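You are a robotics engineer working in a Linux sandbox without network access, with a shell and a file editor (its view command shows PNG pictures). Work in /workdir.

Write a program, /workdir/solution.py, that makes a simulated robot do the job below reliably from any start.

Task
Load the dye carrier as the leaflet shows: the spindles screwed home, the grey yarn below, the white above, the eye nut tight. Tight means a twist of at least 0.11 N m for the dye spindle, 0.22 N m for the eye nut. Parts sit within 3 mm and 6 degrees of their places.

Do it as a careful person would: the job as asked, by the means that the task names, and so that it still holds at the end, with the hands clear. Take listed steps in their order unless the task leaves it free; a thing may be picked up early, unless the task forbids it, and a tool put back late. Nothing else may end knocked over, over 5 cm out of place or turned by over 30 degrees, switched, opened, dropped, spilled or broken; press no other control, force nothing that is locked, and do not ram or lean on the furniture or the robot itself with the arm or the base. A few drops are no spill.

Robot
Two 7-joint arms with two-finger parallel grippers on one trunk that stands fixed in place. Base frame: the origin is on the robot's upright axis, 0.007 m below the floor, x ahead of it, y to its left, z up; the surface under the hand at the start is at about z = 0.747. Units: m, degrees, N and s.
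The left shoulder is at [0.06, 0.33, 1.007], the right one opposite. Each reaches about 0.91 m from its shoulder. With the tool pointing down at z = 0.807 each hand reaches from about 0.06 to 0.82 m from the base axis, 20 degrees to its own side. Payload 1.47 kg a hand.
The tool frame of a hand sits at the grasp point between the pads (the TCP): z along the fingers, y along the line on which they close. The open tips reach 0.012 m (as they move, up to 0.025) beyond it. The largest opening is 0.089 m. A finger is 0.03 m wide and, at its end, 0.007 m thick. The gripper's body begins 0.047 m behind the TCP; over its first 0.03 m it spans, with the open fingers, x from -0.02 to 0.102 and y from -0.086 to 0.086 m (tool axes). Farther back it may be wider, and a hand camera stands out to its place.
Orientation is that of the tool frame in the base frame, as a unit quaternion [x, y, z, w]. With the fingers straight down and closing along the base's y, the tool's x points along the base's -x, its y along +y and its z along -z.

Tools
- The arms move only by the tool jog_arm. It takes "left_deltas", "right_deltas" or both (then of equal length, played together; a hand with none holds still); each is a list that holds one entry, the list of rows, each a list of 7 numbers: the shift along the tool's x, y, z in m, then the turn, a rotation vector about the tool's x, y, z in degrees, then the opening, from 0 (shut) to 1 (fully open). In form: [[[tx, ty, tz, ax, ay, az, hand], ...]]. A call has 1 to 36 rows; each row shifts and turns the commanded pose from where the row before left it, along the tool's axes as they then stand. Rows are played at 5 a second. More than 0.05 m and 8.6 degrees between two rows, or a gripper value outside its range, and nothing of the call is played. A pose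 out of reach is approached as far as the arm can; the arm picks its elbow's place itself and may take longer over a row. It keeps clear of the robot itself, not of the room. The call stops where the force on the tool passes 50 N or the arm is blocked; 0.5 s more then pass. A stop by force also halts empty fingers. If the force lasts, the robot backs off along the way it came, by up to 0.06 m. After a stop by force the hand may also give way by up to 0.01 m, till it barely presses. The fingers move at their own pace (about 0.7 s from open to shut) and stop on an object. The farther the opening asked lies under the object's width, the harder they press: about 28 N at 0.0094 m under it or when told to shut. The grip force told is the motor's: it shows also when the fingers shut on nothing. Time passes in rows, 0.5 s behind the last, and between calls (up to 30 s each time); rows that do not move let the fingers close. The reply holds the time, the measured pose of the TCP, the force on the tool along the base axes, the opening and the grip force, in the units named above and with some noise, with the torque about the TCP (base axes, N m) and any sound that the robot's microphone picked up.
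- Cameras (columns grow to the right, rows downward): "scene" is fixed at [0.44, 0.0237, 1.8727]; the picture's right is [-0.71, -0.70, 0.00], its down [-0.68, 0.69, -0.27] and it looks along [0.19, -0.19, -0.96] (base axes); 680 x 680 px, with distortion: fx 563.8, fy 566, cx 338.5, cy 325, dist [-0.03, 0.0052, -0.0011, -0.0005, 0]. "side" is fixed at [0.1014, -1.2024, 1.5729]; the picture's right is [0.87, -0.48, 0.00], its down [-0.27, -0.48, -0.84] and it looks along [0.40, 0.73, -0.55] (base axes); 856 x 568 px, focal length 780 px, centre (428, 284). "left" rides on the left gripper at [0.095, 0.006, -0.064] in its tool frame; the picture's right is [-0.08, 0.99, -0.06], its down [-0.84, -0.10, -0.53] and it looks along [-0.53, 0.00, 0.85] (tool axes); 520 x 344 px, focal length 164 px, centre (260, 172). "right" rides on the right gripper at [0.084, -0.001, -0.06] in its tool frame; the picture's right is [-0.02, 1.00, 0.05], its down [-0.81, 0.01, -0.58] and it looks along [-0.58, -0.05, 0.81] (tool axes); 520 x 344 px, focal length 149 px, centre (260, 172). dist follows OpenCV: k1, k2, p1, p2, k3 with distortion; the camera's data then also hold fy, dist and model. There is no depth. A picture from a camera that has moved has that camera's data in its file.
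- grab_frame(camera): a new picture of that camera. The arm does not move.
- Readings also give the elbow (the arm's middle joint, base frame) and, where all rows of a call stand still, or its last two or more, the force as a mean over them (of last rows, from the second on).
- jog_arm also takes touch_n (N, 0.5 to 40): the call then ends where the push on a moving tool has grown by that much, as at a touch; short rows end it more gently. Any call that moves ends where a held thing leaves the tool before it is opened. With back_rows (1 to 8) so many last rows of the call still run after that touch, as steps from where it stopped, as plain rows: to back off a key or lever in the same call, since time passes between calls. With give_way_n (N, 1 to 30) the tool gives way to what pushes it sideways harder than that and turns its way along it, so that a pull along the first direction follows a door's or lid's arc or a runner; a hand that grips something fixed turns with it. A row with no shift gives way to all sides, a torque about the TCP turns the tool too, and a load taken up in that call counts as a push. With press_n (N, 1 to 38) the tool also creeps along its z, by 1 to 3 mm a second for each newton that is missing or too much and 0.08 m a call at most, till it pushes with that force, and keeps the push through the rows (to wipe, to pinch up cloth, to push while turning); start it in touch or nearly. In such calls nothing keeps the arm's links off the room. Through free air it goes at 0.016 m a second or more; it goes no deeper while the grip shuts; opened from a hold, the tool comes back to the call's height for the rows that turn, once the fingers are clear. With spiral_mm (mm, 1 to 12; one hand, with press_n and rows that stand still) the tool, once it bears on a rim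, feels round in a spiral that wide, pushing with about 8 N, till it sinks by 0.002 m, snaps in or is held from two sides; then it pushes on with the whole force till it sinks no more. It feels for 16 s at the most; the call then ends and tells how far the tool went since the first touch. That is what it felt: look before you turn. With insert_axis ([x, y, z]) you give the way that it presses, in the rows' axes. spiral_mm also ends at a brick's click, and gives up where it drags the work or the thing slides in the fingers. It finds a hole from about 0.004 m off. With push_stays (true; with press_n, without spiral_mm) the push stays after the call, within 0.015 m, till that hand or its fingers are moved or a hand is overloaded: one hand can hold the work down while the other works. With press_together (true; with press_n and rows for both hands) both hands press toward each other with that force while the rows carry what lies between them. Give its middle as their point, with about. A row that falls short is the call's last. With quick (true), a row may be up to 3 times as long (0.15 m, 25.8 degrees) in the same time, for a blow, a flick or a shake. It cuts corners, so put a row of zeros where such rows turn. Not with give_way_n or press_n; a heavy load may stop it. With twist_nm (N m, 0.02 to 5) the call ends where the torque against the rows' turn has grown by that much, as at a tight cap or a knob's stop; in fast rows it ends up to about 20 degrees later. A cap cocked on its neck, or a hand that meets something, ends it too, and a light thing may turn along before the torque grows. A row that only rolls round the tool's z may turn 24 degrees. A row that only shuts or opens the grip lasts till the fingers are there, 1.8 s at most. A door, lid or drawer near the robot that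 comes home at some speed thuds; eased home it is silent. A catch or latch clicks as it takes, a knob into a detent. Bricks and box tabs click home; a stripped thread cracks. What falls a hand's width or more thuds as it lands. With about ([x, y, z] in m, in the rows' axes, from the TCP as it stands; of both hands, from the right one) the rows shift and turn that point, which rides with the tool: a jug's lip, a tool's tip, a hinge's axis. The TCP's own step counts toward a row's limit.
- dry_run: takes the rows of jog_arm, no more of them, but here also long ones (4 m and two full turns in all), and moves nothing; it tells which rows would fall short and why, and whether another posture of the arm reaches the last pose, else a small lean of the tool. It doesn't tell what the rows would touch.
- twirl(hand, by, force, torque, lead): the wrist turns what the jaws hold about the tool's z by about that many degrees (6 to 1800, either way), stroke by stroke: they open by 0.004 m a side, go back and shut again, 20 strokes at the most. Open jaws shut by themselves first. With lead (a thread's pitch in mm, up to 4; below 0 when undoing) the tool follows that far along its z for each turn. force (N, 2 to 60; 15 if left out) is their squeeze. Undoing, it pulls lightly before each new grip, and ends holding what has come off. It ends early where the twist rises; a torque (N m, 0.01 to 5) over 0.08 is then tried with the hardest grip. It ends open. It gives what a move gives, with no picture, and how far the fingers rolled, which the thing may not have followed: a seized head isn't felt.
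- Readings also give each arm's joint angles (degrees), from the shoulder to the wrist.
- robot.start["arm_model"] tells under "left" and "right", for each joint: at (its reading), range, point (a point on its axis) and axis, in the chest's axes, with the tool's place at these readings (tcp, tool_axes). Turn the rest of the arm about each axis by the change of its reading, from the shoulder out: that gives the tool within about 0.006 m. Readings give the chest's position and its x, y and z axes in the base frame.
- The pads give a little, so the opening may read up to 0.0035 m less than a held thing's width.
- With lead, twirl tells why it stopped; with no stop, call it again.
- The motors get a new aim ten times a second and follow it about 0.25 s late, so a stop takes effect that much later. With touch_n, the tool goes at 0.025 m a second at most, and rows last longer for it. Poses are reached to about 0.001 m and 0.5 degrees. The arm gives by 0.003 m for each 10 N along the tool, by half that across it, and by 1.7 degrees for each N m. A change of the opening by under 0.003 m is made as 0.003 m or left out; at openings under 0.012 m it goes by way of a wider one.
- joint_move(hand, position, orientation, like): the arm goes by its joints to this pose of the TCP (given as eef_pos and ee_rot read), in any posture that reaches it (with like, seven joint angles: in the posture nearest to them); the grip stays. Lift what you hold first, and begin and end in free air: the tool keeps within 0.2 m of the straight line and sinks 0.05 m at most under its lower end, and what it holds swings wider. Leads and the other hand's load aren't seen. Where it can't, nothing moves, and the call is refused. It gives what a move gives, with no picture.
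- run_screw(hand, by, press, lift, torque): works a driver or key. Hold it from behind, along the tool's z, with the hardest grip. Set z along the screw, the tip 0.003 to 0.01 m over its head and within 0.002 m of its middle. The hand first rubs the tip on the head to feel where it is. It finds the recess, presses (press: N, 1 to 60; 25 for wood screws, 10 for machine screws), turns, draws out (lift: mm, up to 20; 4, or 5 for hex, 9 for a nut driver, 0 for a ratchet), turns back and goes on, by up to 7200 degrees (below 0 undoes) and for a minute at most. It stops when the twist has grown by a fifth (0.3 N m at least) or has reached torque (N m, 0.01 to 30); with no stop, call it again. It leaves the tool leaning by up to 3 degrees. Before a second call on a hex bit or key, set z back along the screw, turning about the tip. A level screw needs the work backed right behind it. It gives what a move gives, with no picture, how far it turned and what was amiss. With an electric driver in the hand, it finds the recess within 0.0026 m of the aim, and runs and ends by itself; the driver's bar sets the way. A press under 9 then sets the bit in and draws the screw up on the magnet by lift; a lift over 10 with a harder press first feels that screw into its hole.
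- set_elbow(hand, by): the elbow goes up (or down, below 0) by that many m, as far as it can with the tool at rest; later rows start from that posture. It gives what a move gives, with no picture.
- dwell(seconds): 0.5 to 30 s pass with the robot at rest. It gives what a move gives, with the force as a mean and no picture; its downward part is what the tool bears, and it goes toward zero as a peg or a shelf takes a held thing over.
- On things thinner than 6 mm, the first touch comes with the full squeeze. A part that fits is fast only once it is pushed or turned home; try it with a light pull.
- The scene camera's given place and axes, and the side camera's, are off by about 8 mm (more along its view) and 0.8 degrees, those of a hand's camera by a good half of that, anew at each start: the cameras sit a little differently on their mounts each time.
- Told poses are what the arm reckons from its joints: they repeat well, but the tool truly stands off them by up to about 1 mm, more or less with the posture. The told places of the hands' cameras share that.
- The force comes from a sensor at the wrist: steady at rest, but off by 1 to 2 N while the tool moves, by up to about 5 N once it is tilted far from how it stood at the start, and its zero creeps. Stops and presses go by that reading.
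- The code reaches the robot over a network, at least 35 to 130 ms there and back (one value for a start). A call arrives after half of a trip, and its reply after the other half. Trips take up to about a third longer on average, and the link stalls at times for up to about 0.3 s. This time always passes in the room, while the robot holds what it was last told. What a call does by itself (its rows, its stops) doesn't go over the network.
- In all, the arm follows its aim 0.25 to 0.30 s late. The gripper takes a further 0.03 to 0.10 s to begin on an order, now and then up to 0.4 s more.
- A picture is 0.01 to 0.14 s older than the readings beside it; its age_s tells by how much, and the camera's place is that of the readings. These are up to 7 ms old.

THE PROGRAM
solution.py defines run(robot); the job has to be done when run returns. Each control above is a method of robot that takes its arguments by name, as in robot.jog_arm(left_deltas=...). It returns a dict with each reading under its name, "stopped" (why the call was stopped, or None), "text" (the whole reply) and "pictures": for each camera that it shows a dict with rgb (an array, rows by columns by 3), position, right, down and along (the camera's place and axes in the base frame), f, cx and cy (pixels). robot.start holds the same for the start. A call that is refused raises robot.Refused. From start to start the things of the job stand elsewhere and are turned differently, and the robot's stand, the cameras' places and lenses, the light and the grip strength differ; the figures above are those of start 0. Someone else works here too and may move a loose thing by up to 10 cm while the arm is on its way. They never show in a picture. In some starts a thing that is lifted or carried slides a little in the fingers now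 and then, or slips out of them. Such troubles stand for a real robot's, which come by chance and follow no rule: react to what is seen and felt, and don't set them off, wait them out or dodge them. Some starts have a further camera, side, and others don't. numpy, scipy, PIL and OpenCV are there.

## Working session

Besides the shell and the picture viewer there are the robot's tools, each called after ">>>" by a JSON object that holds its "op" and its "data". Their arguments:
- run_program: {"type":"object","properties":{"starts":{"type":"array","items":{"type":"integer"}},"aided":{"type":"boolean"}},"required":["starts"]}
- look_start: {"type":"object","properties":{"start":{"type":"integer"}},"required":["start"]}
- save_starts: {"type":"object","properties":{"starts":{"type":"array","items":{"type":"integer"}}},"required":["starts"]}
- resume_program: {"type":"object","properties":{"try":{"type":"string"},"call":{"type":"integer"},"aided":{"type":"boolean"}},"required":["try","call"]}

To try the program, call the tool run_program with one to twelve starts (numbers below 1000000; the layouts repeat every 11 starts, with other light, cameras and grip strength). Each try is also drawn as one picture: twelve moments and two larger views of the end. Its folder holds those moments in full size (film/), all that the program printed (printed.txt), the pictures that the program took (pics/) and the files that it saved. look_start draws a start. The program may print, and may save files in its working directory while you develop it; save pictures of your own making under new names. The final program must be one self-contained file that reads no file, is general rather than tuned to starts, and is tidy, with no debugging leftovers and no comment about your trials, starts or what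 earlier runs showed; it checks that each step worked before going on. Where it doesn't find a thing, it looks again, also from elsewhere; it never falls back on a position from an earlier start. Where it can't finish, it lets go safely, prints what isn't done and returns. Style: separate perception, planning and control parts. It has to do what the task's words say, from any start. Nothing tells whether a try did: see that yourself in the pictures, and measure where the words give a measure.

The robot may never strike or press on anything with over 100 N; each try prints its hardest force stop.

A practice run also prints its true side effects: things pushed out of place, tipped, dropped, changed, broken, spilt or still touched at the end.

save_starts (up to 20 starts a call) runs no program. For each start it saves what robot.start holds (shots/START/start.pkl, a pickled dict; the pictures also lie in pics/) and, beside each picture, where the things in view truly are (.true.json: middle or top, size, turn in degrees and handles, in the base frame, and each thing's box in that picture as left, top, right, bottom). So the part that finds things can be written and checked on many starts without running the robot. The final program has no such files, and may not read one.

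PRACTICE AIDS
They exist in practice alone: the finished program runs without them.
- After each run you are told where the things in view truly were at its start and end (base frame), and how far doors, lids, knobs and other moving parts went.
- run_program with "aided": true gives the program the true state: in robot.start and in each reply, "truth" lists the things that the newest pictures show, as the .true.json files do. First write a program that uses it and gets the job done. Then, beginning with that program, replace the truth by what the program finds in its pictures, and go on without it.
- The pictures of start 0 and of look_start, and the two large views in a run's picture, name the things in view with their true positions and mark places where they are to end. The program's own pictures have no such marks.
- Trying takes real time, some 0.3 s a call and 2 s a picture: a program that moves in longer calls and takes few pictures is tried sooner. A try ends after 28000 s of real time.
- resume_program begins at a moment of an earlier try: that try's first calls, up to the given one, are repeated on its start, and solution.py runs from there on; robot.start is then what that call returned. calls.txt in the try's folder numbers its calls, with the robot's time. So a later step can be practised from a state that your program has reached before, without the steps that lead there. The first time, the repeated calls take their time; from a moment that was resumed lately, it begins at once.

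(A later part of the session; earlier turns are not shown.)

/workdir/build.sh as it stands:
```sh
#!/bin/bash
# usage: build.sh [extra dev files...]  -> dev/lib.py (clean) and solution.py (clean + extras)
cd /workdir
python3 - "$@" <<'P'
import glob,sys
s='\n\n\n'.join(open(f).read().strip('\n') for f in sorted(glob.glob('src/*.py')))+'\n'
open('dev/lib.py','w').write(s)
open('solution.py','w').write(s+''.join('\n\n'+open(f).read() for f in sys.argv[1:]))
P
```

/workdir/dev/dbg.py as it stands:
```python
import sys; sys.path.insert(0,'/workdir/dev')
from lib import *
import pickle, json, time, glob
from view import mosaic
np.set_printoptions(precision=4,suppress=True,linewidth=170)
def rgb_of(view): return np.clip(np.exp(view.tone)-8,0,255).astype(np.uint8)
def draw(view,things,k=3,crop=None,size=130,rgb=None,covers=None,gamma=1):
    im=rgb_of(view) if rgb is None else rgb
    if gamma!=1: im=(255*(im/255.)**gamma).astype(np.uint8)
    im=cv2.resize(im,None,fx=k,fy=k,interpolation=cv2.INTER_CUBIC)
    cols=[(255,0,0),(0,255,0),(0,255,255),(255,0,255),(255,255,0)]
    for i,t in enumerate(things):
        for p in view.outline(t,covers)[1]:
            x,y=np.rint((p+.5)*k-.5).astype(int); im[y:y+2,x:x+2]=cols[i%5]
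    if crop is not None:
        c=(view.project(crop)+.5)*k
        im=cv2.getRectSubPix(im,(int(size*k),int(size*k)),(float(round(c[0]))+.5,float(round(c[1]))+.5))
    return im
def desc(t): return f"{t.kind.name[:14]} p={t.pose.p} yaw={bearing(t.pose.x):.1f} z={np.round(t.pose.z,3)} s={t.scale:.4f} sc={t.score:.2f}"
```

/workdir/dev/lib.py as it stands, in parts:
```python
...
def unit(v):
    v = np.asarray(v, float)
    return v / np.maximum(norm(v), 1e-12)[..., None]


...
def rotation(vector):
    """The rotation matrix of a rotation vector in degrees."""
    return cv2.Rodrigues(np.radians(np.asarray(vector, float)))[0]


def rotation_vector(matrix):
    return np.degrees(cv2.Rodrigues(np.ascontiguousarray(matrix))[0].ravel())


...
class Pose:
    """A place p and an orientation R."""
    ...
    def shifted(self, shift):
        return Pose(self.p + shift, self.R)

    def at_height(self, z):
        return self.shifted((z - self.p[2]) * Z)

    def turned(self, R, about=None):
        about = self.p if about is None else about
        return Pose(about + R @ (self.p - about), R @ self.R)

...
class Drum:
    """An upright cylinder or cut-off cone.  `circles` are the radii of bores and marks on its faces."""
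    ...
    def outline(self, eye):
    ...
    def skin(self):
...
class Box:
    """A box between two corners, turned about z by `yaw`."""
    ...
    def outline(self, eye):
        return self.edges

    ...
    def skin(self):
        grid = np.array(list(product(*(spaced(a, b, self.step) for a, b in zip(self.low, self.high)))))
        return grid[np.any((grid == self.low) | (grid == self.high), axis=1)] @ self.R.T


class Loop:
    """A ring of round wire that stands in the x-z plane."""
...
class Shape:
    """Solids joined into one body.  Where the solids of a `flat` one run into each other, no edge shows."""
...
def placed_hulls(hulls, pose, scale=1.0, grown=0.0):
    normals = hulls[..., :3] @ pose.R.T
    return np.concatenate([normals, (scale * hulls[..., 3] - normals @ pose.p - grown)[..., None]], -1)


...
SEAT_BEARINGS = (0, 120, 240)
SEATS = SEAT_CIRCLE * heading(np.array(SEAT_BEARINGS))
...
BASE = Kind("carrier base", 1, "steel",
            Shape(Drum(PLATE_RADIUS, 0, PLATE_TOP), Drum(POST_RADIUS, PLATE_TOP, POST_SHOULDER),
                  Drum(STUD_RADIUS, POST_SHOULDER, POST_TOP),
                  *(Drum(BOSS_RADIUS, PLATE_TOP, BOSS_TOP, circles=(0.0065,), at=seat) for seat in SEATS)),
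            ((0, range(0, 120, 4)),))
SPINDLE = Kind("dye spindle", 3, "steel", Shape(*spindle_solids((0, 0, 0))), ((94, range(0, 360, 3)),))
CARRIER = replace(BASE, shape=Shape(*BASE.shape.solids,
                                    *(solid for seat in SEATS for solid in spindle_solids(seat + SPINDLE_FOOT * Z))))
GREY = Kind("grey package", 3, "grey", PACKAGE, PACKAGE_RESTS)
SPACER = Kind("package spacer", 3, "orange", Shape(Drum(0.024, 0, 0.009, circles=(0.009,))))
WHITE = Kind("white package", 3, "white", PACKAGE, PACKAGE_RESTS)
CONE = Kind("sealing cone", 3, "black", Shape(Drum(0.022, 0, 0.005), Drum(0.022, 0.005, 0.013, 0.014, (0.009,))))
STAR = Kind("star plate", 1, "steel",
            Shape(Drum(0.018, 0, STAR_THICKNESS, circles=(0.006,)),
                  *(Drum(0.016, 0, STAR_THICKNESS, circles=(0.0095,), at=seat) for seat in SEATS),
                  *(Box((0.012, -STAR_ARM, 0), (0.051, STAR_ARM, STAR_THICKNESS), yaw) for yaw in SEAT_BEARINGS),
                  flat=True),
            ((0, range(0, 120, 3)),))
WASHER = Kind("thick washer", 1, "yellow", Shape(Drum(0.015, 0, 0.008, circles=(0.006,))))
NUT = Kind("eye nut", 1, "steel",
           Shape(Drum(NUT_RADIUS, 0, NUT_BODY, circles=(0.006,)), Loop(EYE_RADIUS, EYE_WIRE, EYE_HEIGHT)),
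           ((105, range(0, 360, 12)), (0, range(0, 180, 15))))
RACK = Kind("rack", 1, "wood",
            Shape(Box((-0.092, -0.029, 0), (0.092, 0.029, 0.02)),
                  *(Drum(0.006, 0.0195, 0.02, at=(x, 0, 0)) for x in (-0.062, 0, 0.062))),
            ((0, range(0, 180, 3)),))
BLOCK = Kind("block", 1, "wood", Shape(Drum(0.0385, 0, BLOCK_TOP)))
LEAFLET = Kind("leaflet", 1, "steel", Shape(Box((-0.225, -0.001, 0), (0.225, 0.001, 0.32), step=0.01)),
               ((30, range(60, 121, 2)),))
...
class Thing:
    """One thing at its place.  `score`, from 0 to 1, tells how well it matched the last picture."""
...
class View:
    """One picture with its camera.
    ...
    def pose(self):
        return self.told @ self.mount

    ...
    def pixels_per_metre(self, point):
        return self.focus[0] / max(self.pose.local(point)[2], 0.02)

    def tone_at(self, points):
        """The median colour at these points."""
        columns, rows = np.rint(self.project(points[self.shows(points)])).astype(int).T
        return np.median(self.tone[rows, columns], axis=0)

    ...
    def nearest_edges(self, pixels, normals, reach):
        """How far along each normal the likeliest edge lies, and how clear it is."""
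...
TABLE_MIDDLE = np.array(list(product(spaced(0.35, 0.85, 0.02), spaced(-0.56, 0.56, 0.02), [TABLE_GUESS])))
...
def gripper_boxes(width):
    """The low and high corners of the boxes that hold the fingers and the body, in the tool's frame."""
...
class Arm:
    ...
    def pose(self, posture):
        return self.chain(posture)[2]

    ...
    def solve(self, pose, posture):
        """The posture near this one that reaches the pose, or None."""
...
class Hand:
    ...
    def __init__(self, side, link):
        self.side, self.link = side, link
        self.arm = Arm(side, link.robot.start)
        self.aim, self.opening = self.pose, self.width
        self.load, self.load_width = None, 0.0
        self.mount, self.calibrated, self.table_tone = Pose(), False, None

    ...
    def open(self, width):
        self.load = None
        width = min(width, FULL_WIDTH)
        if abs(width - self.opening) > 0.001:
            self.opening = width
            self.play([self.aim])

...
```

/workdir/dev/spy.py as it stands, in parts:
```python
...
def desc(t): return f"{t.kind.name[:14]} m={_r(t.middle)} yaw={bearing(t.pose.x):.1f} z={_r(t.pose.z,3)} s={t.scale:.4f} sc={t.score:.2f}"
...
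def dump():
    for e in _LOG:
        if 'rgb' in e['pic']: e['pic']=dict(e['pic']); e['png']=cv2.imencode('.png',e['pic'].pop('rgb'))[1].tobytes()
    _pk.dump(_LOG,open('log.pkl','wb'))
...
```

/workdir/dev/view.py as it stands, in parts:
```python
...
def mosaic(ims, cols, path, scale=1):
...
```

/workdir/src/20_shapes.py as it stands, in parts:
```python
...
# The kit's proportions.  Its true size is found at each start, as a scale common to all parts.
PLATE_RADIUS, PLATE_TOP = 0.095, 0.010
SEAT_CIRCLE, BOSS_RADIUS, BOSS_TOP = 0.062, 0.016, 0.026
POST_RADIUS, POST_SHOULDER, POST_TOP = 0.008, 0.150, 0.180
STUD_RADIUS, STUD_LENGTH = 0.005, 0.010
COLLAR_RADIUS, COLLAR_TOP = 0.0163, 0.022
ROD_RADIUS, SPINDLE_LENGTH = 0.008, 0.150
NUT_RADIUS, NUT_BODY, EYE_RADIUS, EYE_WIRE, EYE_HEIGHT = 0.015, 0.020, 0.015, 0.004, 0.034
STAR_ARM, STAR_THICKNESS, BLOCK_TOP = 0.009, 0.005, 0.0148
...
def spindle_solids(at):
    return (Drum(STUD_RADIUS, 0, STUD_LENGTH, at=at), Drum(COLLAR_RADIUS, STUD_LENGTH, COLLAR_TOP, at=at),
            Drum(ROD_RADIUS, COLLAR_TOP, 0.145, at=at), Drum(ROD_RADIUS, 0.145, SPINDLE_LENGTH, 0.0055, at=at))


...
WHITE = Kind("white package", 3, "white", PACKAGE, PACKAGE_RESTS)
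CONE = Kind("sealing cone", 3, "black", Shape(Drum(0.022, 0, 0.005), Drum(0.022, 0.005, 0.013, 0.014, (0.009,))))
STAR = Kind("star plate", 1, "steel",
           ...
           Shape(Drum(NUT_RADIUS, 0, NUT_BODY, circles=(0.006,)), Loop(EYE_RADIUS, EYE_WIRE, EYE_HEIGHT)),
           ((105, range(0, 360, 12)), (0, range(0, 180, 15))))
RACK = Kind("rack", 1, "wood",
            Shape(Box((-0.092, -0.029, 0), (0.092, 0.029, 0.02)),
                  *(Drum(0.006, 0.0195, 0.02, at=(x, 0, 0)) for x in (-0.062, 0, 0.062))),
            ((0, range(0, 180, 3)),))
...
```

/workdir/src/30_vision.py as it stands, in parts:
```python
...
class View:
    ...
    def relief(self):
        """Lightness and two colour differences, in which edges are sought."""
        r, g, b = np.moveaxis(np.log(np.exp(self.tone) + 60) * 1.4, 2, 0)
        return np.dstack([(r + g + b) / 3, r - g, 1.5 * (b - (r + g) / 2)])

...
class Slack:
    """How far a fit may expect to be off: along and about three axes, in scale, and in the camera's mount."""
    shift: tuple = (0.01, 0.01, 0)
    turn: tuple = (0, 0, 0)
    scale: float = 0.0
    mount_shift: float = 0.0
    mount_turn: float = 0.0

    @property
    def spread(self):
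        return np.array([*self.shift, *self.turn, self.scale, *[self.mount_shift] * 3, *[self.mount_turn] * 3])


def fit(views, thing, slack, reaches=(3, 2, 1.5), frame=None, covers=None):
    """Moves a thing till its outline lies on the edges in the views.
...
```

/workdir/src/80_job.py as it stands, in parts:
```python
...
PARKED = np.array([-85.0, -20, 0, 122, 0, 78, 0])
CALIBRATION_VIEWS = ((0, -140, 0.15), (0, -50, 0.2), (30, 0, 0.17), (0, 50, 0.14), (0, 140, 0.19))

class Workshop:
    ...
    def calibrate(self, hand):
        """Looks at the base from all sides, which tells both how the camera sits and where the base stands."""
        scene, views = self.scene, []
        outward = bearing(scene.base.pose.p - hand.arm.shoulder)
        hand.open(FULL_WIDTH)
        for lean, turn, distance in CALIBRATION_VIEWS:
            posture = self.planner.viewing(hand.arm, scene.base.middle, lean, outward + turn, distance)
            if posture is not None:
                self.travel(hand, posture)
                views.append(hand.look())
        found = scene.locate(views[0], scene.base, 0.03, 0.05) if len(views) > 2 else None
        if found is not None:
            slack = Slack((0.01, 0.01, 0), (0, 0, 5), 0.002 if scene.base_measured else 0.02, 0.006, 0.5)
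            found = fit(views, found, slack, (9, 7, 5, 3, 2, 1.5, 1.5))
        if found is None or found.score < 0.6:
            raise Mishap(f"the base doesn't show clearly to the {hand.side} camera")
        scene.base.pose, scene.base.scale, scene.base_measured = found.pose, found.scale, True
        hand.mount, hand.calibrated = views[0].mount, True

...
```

>>> {"op": "run_program", "data": {"starts": [8], "aided": true}}

```text
start 8: the program ran to its end; ended at 288 s after 159 calls; force stops 0; side effects: none; picture: runs/016_start8/film.png
truly, at the start (base frame, m): carrier base middle [0.746, -0.149, 0.829], turned 71.0 degrees; grey trial package middle [0.72, 0.11, 0.758], turned 21.0 degrees; white trial package middle [0.505, 0.253, 0.758], turned -178.0 degrees; package spacer middle [0.622, -0.542, 0.739], turned -11.0 degrees; sealing cone middle [0.715, -0.313, 0.741], turned 105.0 degrees; grey trial package middle [0.52, -0.118, 0.758], turned -110.0 degrees; white trial package middle [0.448, -0.066, 0.758], turned -58.0 degrees; package spacer middle [0.722, 0.202, 0.739], turned 25.0 degrees; sealing cone middle [0.47, 0.148, 0.741], turned -61.0 degrees; grey trial package middle [0.566, -0.468, 0.758], turned 67.0 degrees; white trial package middle [0.622, -0.363, 0.758], turned 77.0 degrees; package spacer middle [0.557, -0.217, 0.739], turned -118.0 degrees; sealing cone middle [0.602, 0.089, 0.741], turned 86.0 degrees; star plate middle [0.803, -0.557, 0.751], turned -87.0 degrees; thick washer middle [0.714, -0.393, 0.738], turned -141.0 degrees; dye spindle middle [0.83, 0.171, 0.747], turned 177.0 degrees
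truly, at the end (base frame, m): carrier base middle [0.445, -0.128, 0.829], turned 72.0 degrees; grey trial package middle [0.72, 0.11, 0.758], turned 21.0 degrees; white trial package middle [0.505, 0.253, 0.758], turned -178.0 degrees; package spacer middle [0.622, -0.542, 0.739], turned -11.0 degrees; sealing cone middle [0.715, -0.313, 0.741], turned 105.0 degrees; grey trial package middle [0.383, 0.23, 0.758], turned -75.0 degrees; white trial package middle [0.364, 0.093, 0.758], turned -38.0 degrees; package spacer middle [0.722, 0.202, 0.739], turned 25.0 degrees; sealing cone middle [0.47, 0.148, 0.741], turned -61.0 degrees; grey trial package middle [0.566, -0.468, 0.758], turned 67.0 degrees; white trial package middle [0.622, -0.363, 0.758], turned 77.0 degrees; package spacer middle [0.506, -0.344, 0.739], turned -133.0 degrees; sealing cone middle [0.602, 0.089, 0.741], turned 86.0 degrees; star plate middle [0.803, -0.557, 0.751], turned -87.0 degrees; thick washer middle [0.714, -0.393, 0.738], turned -141.0 degrees; dye spindle middle [0.83, 0.171, 0.747], turned 177.0 degrees
table 0.7342110011002201 carrier base m=[0.4454, -0.128, 0.8303] yaw=41.6 z=[0.0, 0.0, 1.0] s=1.0678 sc=0.95 [([0.0022, 0.0008, -0.0159], [0.51, -0.26, 0.12]), ([0.0023, -0.0025, -0.0], [0.47, -0.2, 0.19])]
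```

```bash
cd /workdir && d=$(ls -d runs/*/ | tail -1); grep "SEE" $d/trace.txt | grep -i "nut\|star\|spind\|rack" | cut -c8-170
```

```text
True eye nut m=[0.8055, -0.3242, 0.7472] yaw=-29.5 z=[-0.534, -0.797, -0.281] s=1.0402 sc=0.73 moved [1.8, 1.3, -0.5] err [90.5, -11.2, 6.2]
True eye nut m=[0.8049, -0.3238, 0.747] yaw=-30.7 z=[-0.537, -0.769, -0.348] s=1.0402 sc=0.73 moved [-0.6, 0.4, -0.3] err [89.9, -10.8, 6.0]
True eye nut m=[0.8081, -0.3237, 0.7467] yaw=-28.2 z=[-0.474, -0.804, -0.359] s=1.0402 sc=0.67 moved [3.2, 0.1, -0.3] err [93.1, -10.7, 5.7]
True star plate m=[0.7848, -0.5581, 0.7526] yaw=2.6 z=[0.0, 0.0, 1.0] s=1.0402 sc=0.76 moved [-1.8, 3.1, 1.0] err [-18.2, -1.1, 1.6]
True dye spindle m=[0.5847, 0.1706, 0.7524] yaw=59.5 z=[0.86, -0.507, -0.053] s=1.0402 sc=0.73 moved [5.4, -3.4, 4.8] err [-17.3, 81.6, 11.4]
True dye spindle m=[0.586, 0.1718, 0.7489] yaw=59.7 z=[0.86, -0.502, -0.088] s=1.0402 sc=0.66 moved [1.3, 1.3, -3.5] err [-16.0, 82.8, 7.9]
True dye spindle m=[0.5834, 0.1735, 0.7504] yaw=59.2 z=[0.853, -0.51, -0.109] s=1.0402 sc=0.85 moved [-2.7, 1.6, 1.5] err [-18.6, 84.5, 9.4]
True dye spindle m=[0.5829, 0.1727, 0.7485] yaw=59.7 z=[0.861, -0.503, -0.083] s=1.0402 sc=0.78 moved [-0.5, -0.7, -1.9] err [-19.1, 83.7, 7.5]
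True rack m=[0.6844, 0.0138, 0.7474] yaw=5.4 z=[0.0, 0.0, 1.0] s=1.0146 sc=0.70 moved [-3.9, 6.1, 3.1] err [-35.6, -96.2, -10.6]
```

```bash
cd /workdir && cat >> dev/dbg.py <<'E'
KINDS={k.name:k for k in (BASE,SPINDLE,GREY,SPACER,WHITE,CONE,STAR,WASHER,NUT,RACK,BLOCK,LEAFLET)}
def unpk(t): return Thing(CARRIER if t[1] else KINDS[t[0]],Pose(t[2],t[3]),t[4])
def load(n):
    L=pickle.load(open(glob.glob(f'/workdir/runs/{n:03d}_*/log.pkl')[0],'rb'))
    for e in L: e['pic']['rgb']=cv2.imdecode(np.frombuffer(e['png'],np.uint8),1)
    return L
def tool(e,h=None):
    h=h or e['cam']; return Pose(e['state'][h+'_eef_pos'],Rotation.from_quat(e['state'][h+'_ee_rot']).as_matrix())
def mkview(e,mount=None):
    if e['cam'] in('scene','side'):
        v=View(e['pic']); v.table_tone=v.tone_at(TABLE_MIDDLE); return v
    hulls=np.array([Box(a,b).hulls[0] for a,b in gripper_boxes(e['state'][e['cam']+'_width'])])
    v=View(e['pic'],mount or Pose(*e['mount']),placed_hulls(hulls,tool(e),grown=.001),e['tone'])
    if e['tone'] is None: v.table_tone=v.tone_at(TABLE_MIDDLE)
    return v
E
cat > dev/dims.py <<'E'
exec(open('/workdir/dev/dbg.py').read())
def dimfit(build,P,reaches=(3,2,1.5,1.2,1.2,1.2)):
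    names=list(P); x0=np.array([P[k][0] for k in names],float); sg=np.array([P[k][1] for k in names]); x=np.zeros(len(names))
    st=lambda x: build(dict(zip(names,x0+x*sg)))
    for reach in reaches:
        E=[]
        for v,t in st(x):
            _,p,n=v.outline(t); o,c=v.nearest_edges(p,n,reach); E.append((p,n,p+o[:,None]*n,c))
        def res(x):
            R=[]
            for (v,t),(p0,n0,e,c) in zip(st(x),E):
                _,p,n=v.outline(t); d,i=cKDTree(np.hstack([p,8*n])).query(np.hstack([p0,8*n0])); m=unit(n[i]+n0)
                R.append(((p[i]-p0)*m).sum(1)+((p0-e)*n0).sum(1))
            return np.concatenate(R)
        r=res(x); c=np.concatenate([e[3] for e in E]); h=.03
        A=np.array([(res(x+h*w)-r)/h for w in np.eye(len(x))]); B=np.array([(r-res(x-h*w))/h for w in np.eye(len(x))])
        c=c*(np.abs(A-B).max(0)<1); J=(A+B).T/2; s=np.zeros(len(x))
        for _ in range(6):
            W=J.T*c/(1+((r+J@s)/(.35*reach))**2); H=W@J+np.eye(len(x)); s=np.linalg.solve(H,-W@r-x)
        x=x+s
    return dict(zip(names,x0+x*sg)),st(x)
def show(D,keys): print(' '.join(f'{k}={D[k]*1000:.2f}' for k in keys))
E
cat > /tmp/m.py <<'E'
exec(open('dev/dims.py').read())
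L=load(16); print({t['name'][:9]:t['size'] for t in L[0]['truth']},L[0]['truth'][0]['foot_top_z'])
es=[e for e in L if 'calibrate' in e['tag']]; vs=[mkview(e) for e in es]; print([e['cam'][0] for e in es],[v.focus[0] for v in vs])
dims=dict(R=.095,pt=.01,sc=.062,br=.016,bt=.026,bh=.0065,pr=.008,ps=.15,sr=.005,st=.18)
P={k:(v,.002) for k,v in dims.items()}; P.update(x=(.4454,.003),y=(-.128,.003),yaw=(41.6,1),dx=(0,.001),dy=(0,.001))
for h,m in (('l',(.002,.001,-.013,.5,-.26,.12)),('r',(.002,-.002,.003,.47,-.2,.19))): P.update({f'{h}{i}':(m[i],.005 if i<3 else .5) for i in range(6)})
def build(D):
    sh=Shape(Drum(D['R'],0,D['pt']),Drum(D['pr'],D['pt'],D['ps']),Drum(D['sr'],D['ps'],D['st']),*(Drum(D['br'],D['pt'],D['bt'],circles=(D['bh'],),at=s/.062*D['sc']) for s in SEATS)); k=replace(BASE,shape=sh); out=[]
    for e,v in zip(es,vs):
        h=e['cam'][0]; v.mount=Pose([D[f'{h}{i}'] for i in range(3)],rotation([D[f'{h}{i}'] for i in range(3,6)]))
        out.append((v,Thing(k,Pose((D['x']+D['dx']*(h=='l'),D['y']+D['dy']*(h=='l'),.7342),rotation(D['yaw']*Z)),1.052)))
    return out
D,S=dimfit(build,P); show(D,P)
pickle.dump({e['cam']:(v.mount.p,v.mount.R) for e,v in zip(es,vs)},open('/tmp/m16.pkl','wb'))
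mosaic([draw(v,[t],4,t.middle-.02*Z,130,e['pic']['rgb']) for (v,t),e in list(zip(S,es))[2::3]],3,'v/a.png')
E
python3 /tmp/m.py
```

```text
{'carrier b': [0.2, 0.2, 0.19], 'grey tria': [0.057, 0.057, 0.049], 'white tri': [0.057, 0.057, 0.049], 'package s': [0.051, 0.051, 0.009], 'sealing c': [0.046, 0.046, 0.014], 'star plat': [0.147, 0.132, 0.005], 'thick was': [0.032, 0.032, 0.008], 'dye spind': [0.035, 0.035, 0.158]} [0.734, 0.924]
['l', 'l', 'l', 'l', 'l', 'r', 'r', 'r', 'r', 'r'] [np.float64(152.4), np.float64(152.4), np.float64(152.4), np.float64(152.4), np.float64(152.4), np.float64(135.8), np.float64(135.8), np.float64(135.8), np.float64(135.8), np.float64(135.8)]
R=94.62 pt=12.16 sc=62.25 br=14.75 bt=25.94 bh=6.34 pr=8.28 ps=153.66 sr=4.74 st=180.41 x=445.41 y=-127.98 yaw=41801.77 dx=-0.07 dy=0.18 l0=2.22 l1=0.13 l2=-11.32 l3=564.83 l4=-271.79 l5=143.77 r0=2.23 r1=-3.73 r2=4.24 r3=444.41 r4=-161.80 r5=105.20
```

View /workdir/v/a.png

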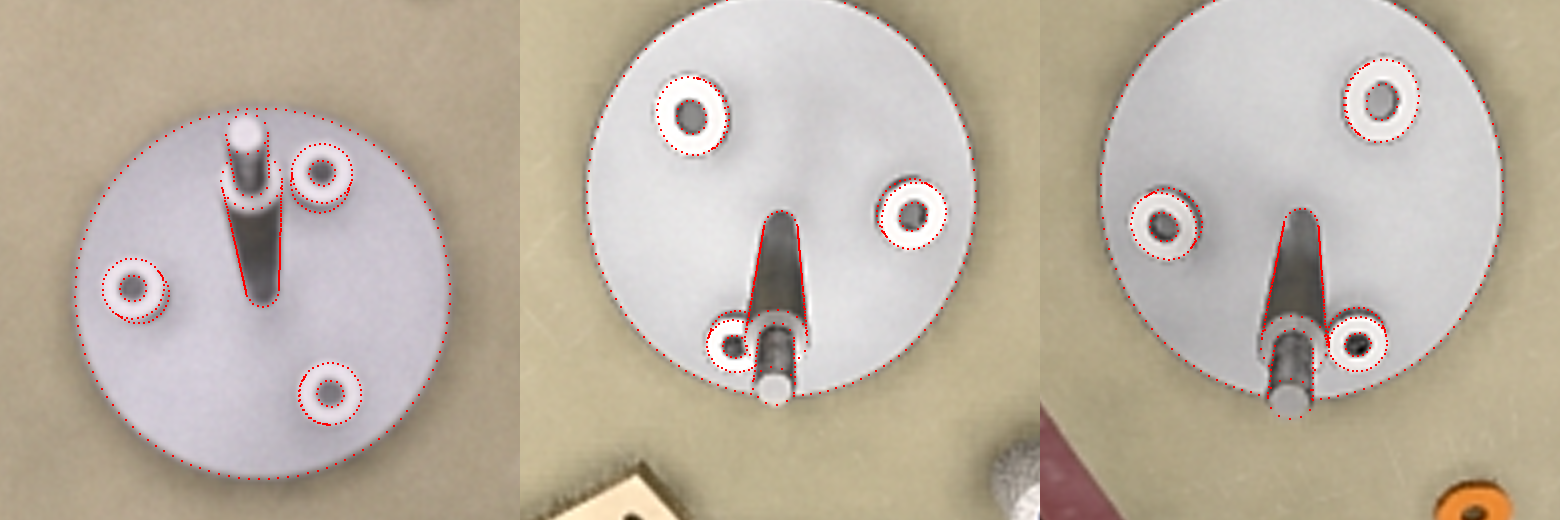

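```bash
cd /workdir && cat > /tmp/m.py <<'E'
exec(open('dev/dims.py').read())
L=load(16); M=pickle.load(open('/tmp/m16.pkl','rb')); out=[]
spec={
NUT:(dict(R=.015,h=.02,bh=.006,er=.015,ew=.004,eh=.034),lambda D:Shape(Drum(D['R'],0,D['h'],circles=(D['bh'],)),Loop(D['er'],D['ew'],D['eh']))),
CONE:(dict(R=.022,h=.005,r=.014,bh=.009),lambda D:Shape(Drum(D['R'],0,D['h']),Drum(D['R'],D['h'],.013,D['r'],(D['bh'],)))),
SPINDLE:(dict(sl=.01,cr=.0163,ct=.022,rr=.008,tp=.145,tr=.0055),lambda D:Shape(Drum(.005,0,D['sl']),Drum(D['cr'],D['sl'],D['ct']),Drum(D['rr'],D['ct'],D['tp']),Drum(D['rr'],D['tp'],.15,D['tr']))),
STAR:(dict(H=.018,bh=.006,R=.016,eh=.0095,a=.009),lambda D:Shape(Drum(D['H'],0,.005,circles=(D['bh'],)),*(Drum(D['R'],0,.005,circles=(D['eh'],),at=s) for s in SEATS),*(Box((.012,-D['a'],0),(.051,D['a'],.005),y) for y in SEAT_BEARINGS),flat=True)),
WASHER:(dict(R=.015,h=.008,bh=.006),lambda D:Shape(Drum(D['R'],0,D['h'],circles=(D['bh'],)))),
GREY:(dict(R=.027,h=.046,bh=.009,c=.012),lambda D:Shape(Drum(D['R'],0,D['h'],circles=(D['bh'],D['c'])))),
SPACER:(dict(R=.024,h=.009,bh=.009),lambda D:Shape(Drum(D['R'],0,D['h'],circles=(D['bh'],)))),
RACK:(dict(a=.088,b=.028,h=.02,r=.006,d=.06),lambda D:Shape(Box((-D['a'],-D['b'],0),(D['a'],D['b'],D['h'])),*(Drum(D['r'],D['h']-.0005,D['h'],at=(x*D['d'],0,0)) for x in(-1,0,1))))}
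for kind,(dims,mk) in spec.items():
    es=[e for e in L if e['tag']==kind.name]
    if not es: continue
    vs=[mkview(e,Pose(*M[e['cam']])) for e in es]; p0=Pose(*es[-1]['fit']); free=kind in(NUT,SPINDLE)
    if not free and kind is not STAR: p0=p0.at_height(.7342)
    P={k:(v,.003) for k,v in dims.items()}; P.update(x=(0,.003),y=(0,.003),z=(0,.003 if free or kind is STAR else 1e-5),rx=(0,5 if free else 1e-3),ry=(0,5 if free else 1e-3),rz=(0,3))
    def build(D):
        t=Thing(replace(kind,shape=mk(D)),p0.shifted([D['x'],D['y'],D['z']]).turned(rotation([D['rx'],D['ry'],D['rz']])),1.052); return [(v,t) for v in vs]
    D,S=dimfit(build,P,(5,4,3,2,1.5,1.2,1.2)); t=S[0][1]; print(kind.name,len(es),t.pose.z,t.pose.x,'foot',round(t.skin[:,2].min()-.7342,4),end=' '); show(D,dims)
    out+=[cv2.resize(draw(v,[t],5,t.middle,int(2.6*t.extent*v.pixels_per_metre(t.middle)),e['pic']['rgb'],gamma=.5 if kind is CONE else 1),(310,310),interpolation=cv2.INTER_AREA) for (v,t),e in list(zip(S,es))[-3 if kind is NUT else -1:]]
mosaic(out,5,'v/a.png')
E
python3 /tmp/m.py
```

```text
eye nut 3 [-0.5209 -0.8065 -0.2795] [ 0.8534 -0.4998 -0.1482] foot 0.0011 R=14.64 h=15.42 bh=5.47 er=15.36 ew=4.07 eh=33.99
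sealing cone 4 [ 0. -0.  1.] [ 1.      0.0001 -0.    ] foot 0.0 R=21.39 h=6.81 r=18.84 bh=7.98
dye spindle 4 [ 0.8621 -0.5016 -0.0721] [0.503  0.8643 0.0005] foot 0.0003 sl=10.06 cr=15.67 ct=21.97 rr=7.53 tp=147.05 tr=5.20
star plate 1 [-0. -0.  1.] [0.9985 0.0556 0.    ] foot 0.0147 H=17.82 bh=6.00 R=15.79 eh=9.50 a=9.11
thick washer 3 [0. 0. 1.] [ 1.      0.0001 -0.    ] foot 0.0 R=14.90 h=7.68 bh=5.20
grey package 2 [-0. -0.  1.] [0.8181 0.575  0.    ] foot -0.0 R=26.54 h=42.29 bh=9.13 c=11.07
package spacer 3 [0. 0. 1.] [ 0.9667 -0.2558 -0.    ] foot 0.0 R=23.92 h=7.68 bh=7.45
rack 1 [-0. -0.  1.] [0.9951 0.0986 0.    ] foot -0.0 a=85.72 b=27.14 h=23.29 r=4.98 d=61.61
```

View /workdir/v/a.png

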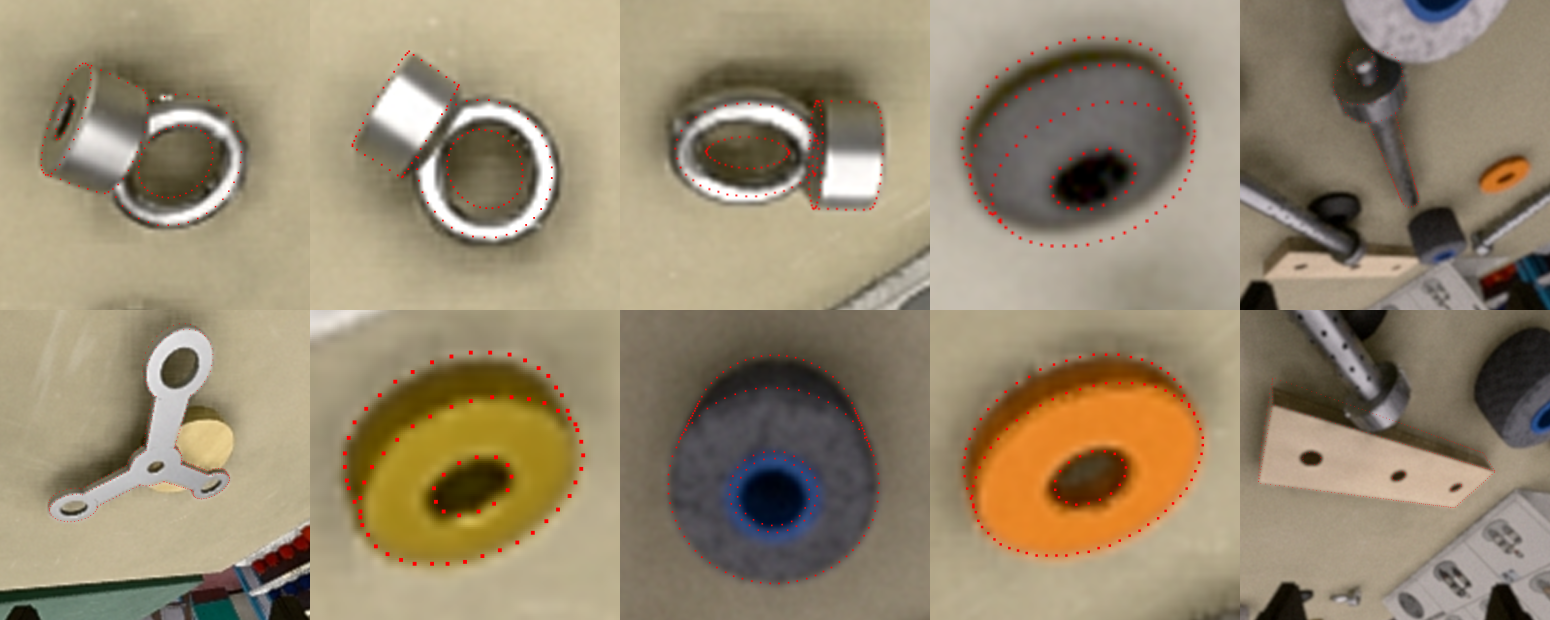

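```bash
cd /workdir && python3 - <<'E'
s=open('src/30_vision.py').read()
s=s.replace("np.moveaxis(np.log(np.exp(self.tone) + 60) * 1.4, 2, 0)","np.moveaxis(np.exp(self.tone) / 140, 2, 0)")
s=s.replace("    mount_shift: float = 0.0\n    mount_turn: float = 0.0\n","    mount: tuple = (0, 0, 0, 0, 0, 0)\n").replace("*[self.mount_shift] * 3, *[self.mount_turn] * 3]","*self.mount]")
open('src/30_vision.py','w').write(s)
s=open('src/80_job.py').read().replace("else 0.02, 0.006, 0.5)","else 0.02, MOUNT_SLACK)").replace("CALIBRATION_VIEWS =","MOUNT_SLACK = (0.004, 0.004, 0.01, 0.5, 0.5, 0.5)\nCALIBRATION_VIEWS =")
open('src/80_job.py','w').write(s)
s=open('src/20_shapes.py').read()
for a,b in [("0.095, 0.010","0.095, 0.012"),("0.062, 0.016, 0.026","0.062, 0.015, 0.026"),("0.008, 0.150, 0.180","0.009, 0.153, 0.180"),("0.0163, 0.022","0.016, 0.022"),("0.015, 0.020, 0.015, 0.004, 0.034","0.015, 0.016, 0.016, 0.004, 0.034"),("0.013, 0.014, (0.009,)","0.013, 0.011, (0.009,)"),("((105, range","((107, range"),("(-0.092, -0.029, 0), (0.092, 0.029, 0.02)","(-0.088, -0.028, 0), (0.088, 0.028, 0.024)"),("Drum(0.006, 0.0195, 0.02,","Drum(0.0055, 0.0235, 0.024,"),("COLLAR_TOP, 0.145, at=at), Drum(ROD_RADIUS, 0.145,","COLLAR_TOP, 0.146, at=at), Drum(ROD_RADIUS, 0.146,")]:
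    assert a in s,a; s=s.replace(a,b)
open('src/20_shapes.py','w').write(s)
E
./build.sh; sed -i 's/r=.014,bh=.009/r=.011,bh=.009/; s/h=.02,bh=.006,er=.015/h=.016,bh=.006,er=.016/; s/t.pose.z,t.pose.x,//' /tmp/m.py; cat >> /tmp/m.py <<'E'
for h in('left','right'):
    es=[e for e in L if 'calibrate' in e['tag'] and e['cam']==h]; vs=[mkview(e,Pose()) for e in es]
    b=fit(vs,unpk(es[0]['things'][0]),Slack((.01,.01,0),(0,0,5),.02,MOUNT_SLACK),(9,7,5,3,2,1.5,1.5)); print(desc(b),vs[0].mount.p,rotation_vector(vs[0].mount.R))
    print([np.round((fit([v],b,Slack(turn=(0,0,3))).pose.p-b.pose.p)[:2]*1000,1).tolist() for v in vs])
E
python3 /tmp/m.py
```

```text
eye nut 3 foot 0.0015 R=14.54 h=15.03 bh=5.64 er=16.37 ew=3.45 eh=34.36
sealing cone 4 foot 0.0 R=21.65 h=7.48 r=13.15 bh=8.17
dye spindle 4 foot 0.0006 sl=10.26 cr=15.85 ct=21.81 rr=7.58 tp=146.94 tr=5.01
star plate 1 foot 0.0148 H=17.69 bh=6.00 R=15.69 eh=9.50 a=8.99
thick washer 3 foot 0.0 R=14.32 h=8.34 bh=5.51
grey package 2 foot 0.0 R=26.56 h=42.66 bh=8.39 c=11.33
package spacer 3 foot 0.0 R=23.73 h=8.05 bh=8.50
rack 1 foot -0.0 a=84.88 b=26.65 h=24.20 r=5.54 d=61.27
carrier base p=[ 0.4454 -0.1278  0.7342] yaw=41.8 z=[0. 0. 1.] s=1.0554 sc=0.95 [ 0.0023 -0.0004 -0.0142] [ 0.3491 -0.2766  0.156 ]
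[[0.1, 0.1], [-0.2, -0.1], [0.2, -0.0], [0.1, 0.1], [-0.0, -0.3]]
carrier base p=[ 0.4454 -0.128   0.7342] yaw=41.8 z=[0. 0. 1.] s=1.0504 sc=0.97 [ 0.0022 -0.0045  0.0031] [ 0.2607 -0.1307  0.0487]
[[-0.0, -0.0], [0.1, -0.0], [-0.0, -0.1], [-0.1, -0.0], [0.1, 0.1]]
```

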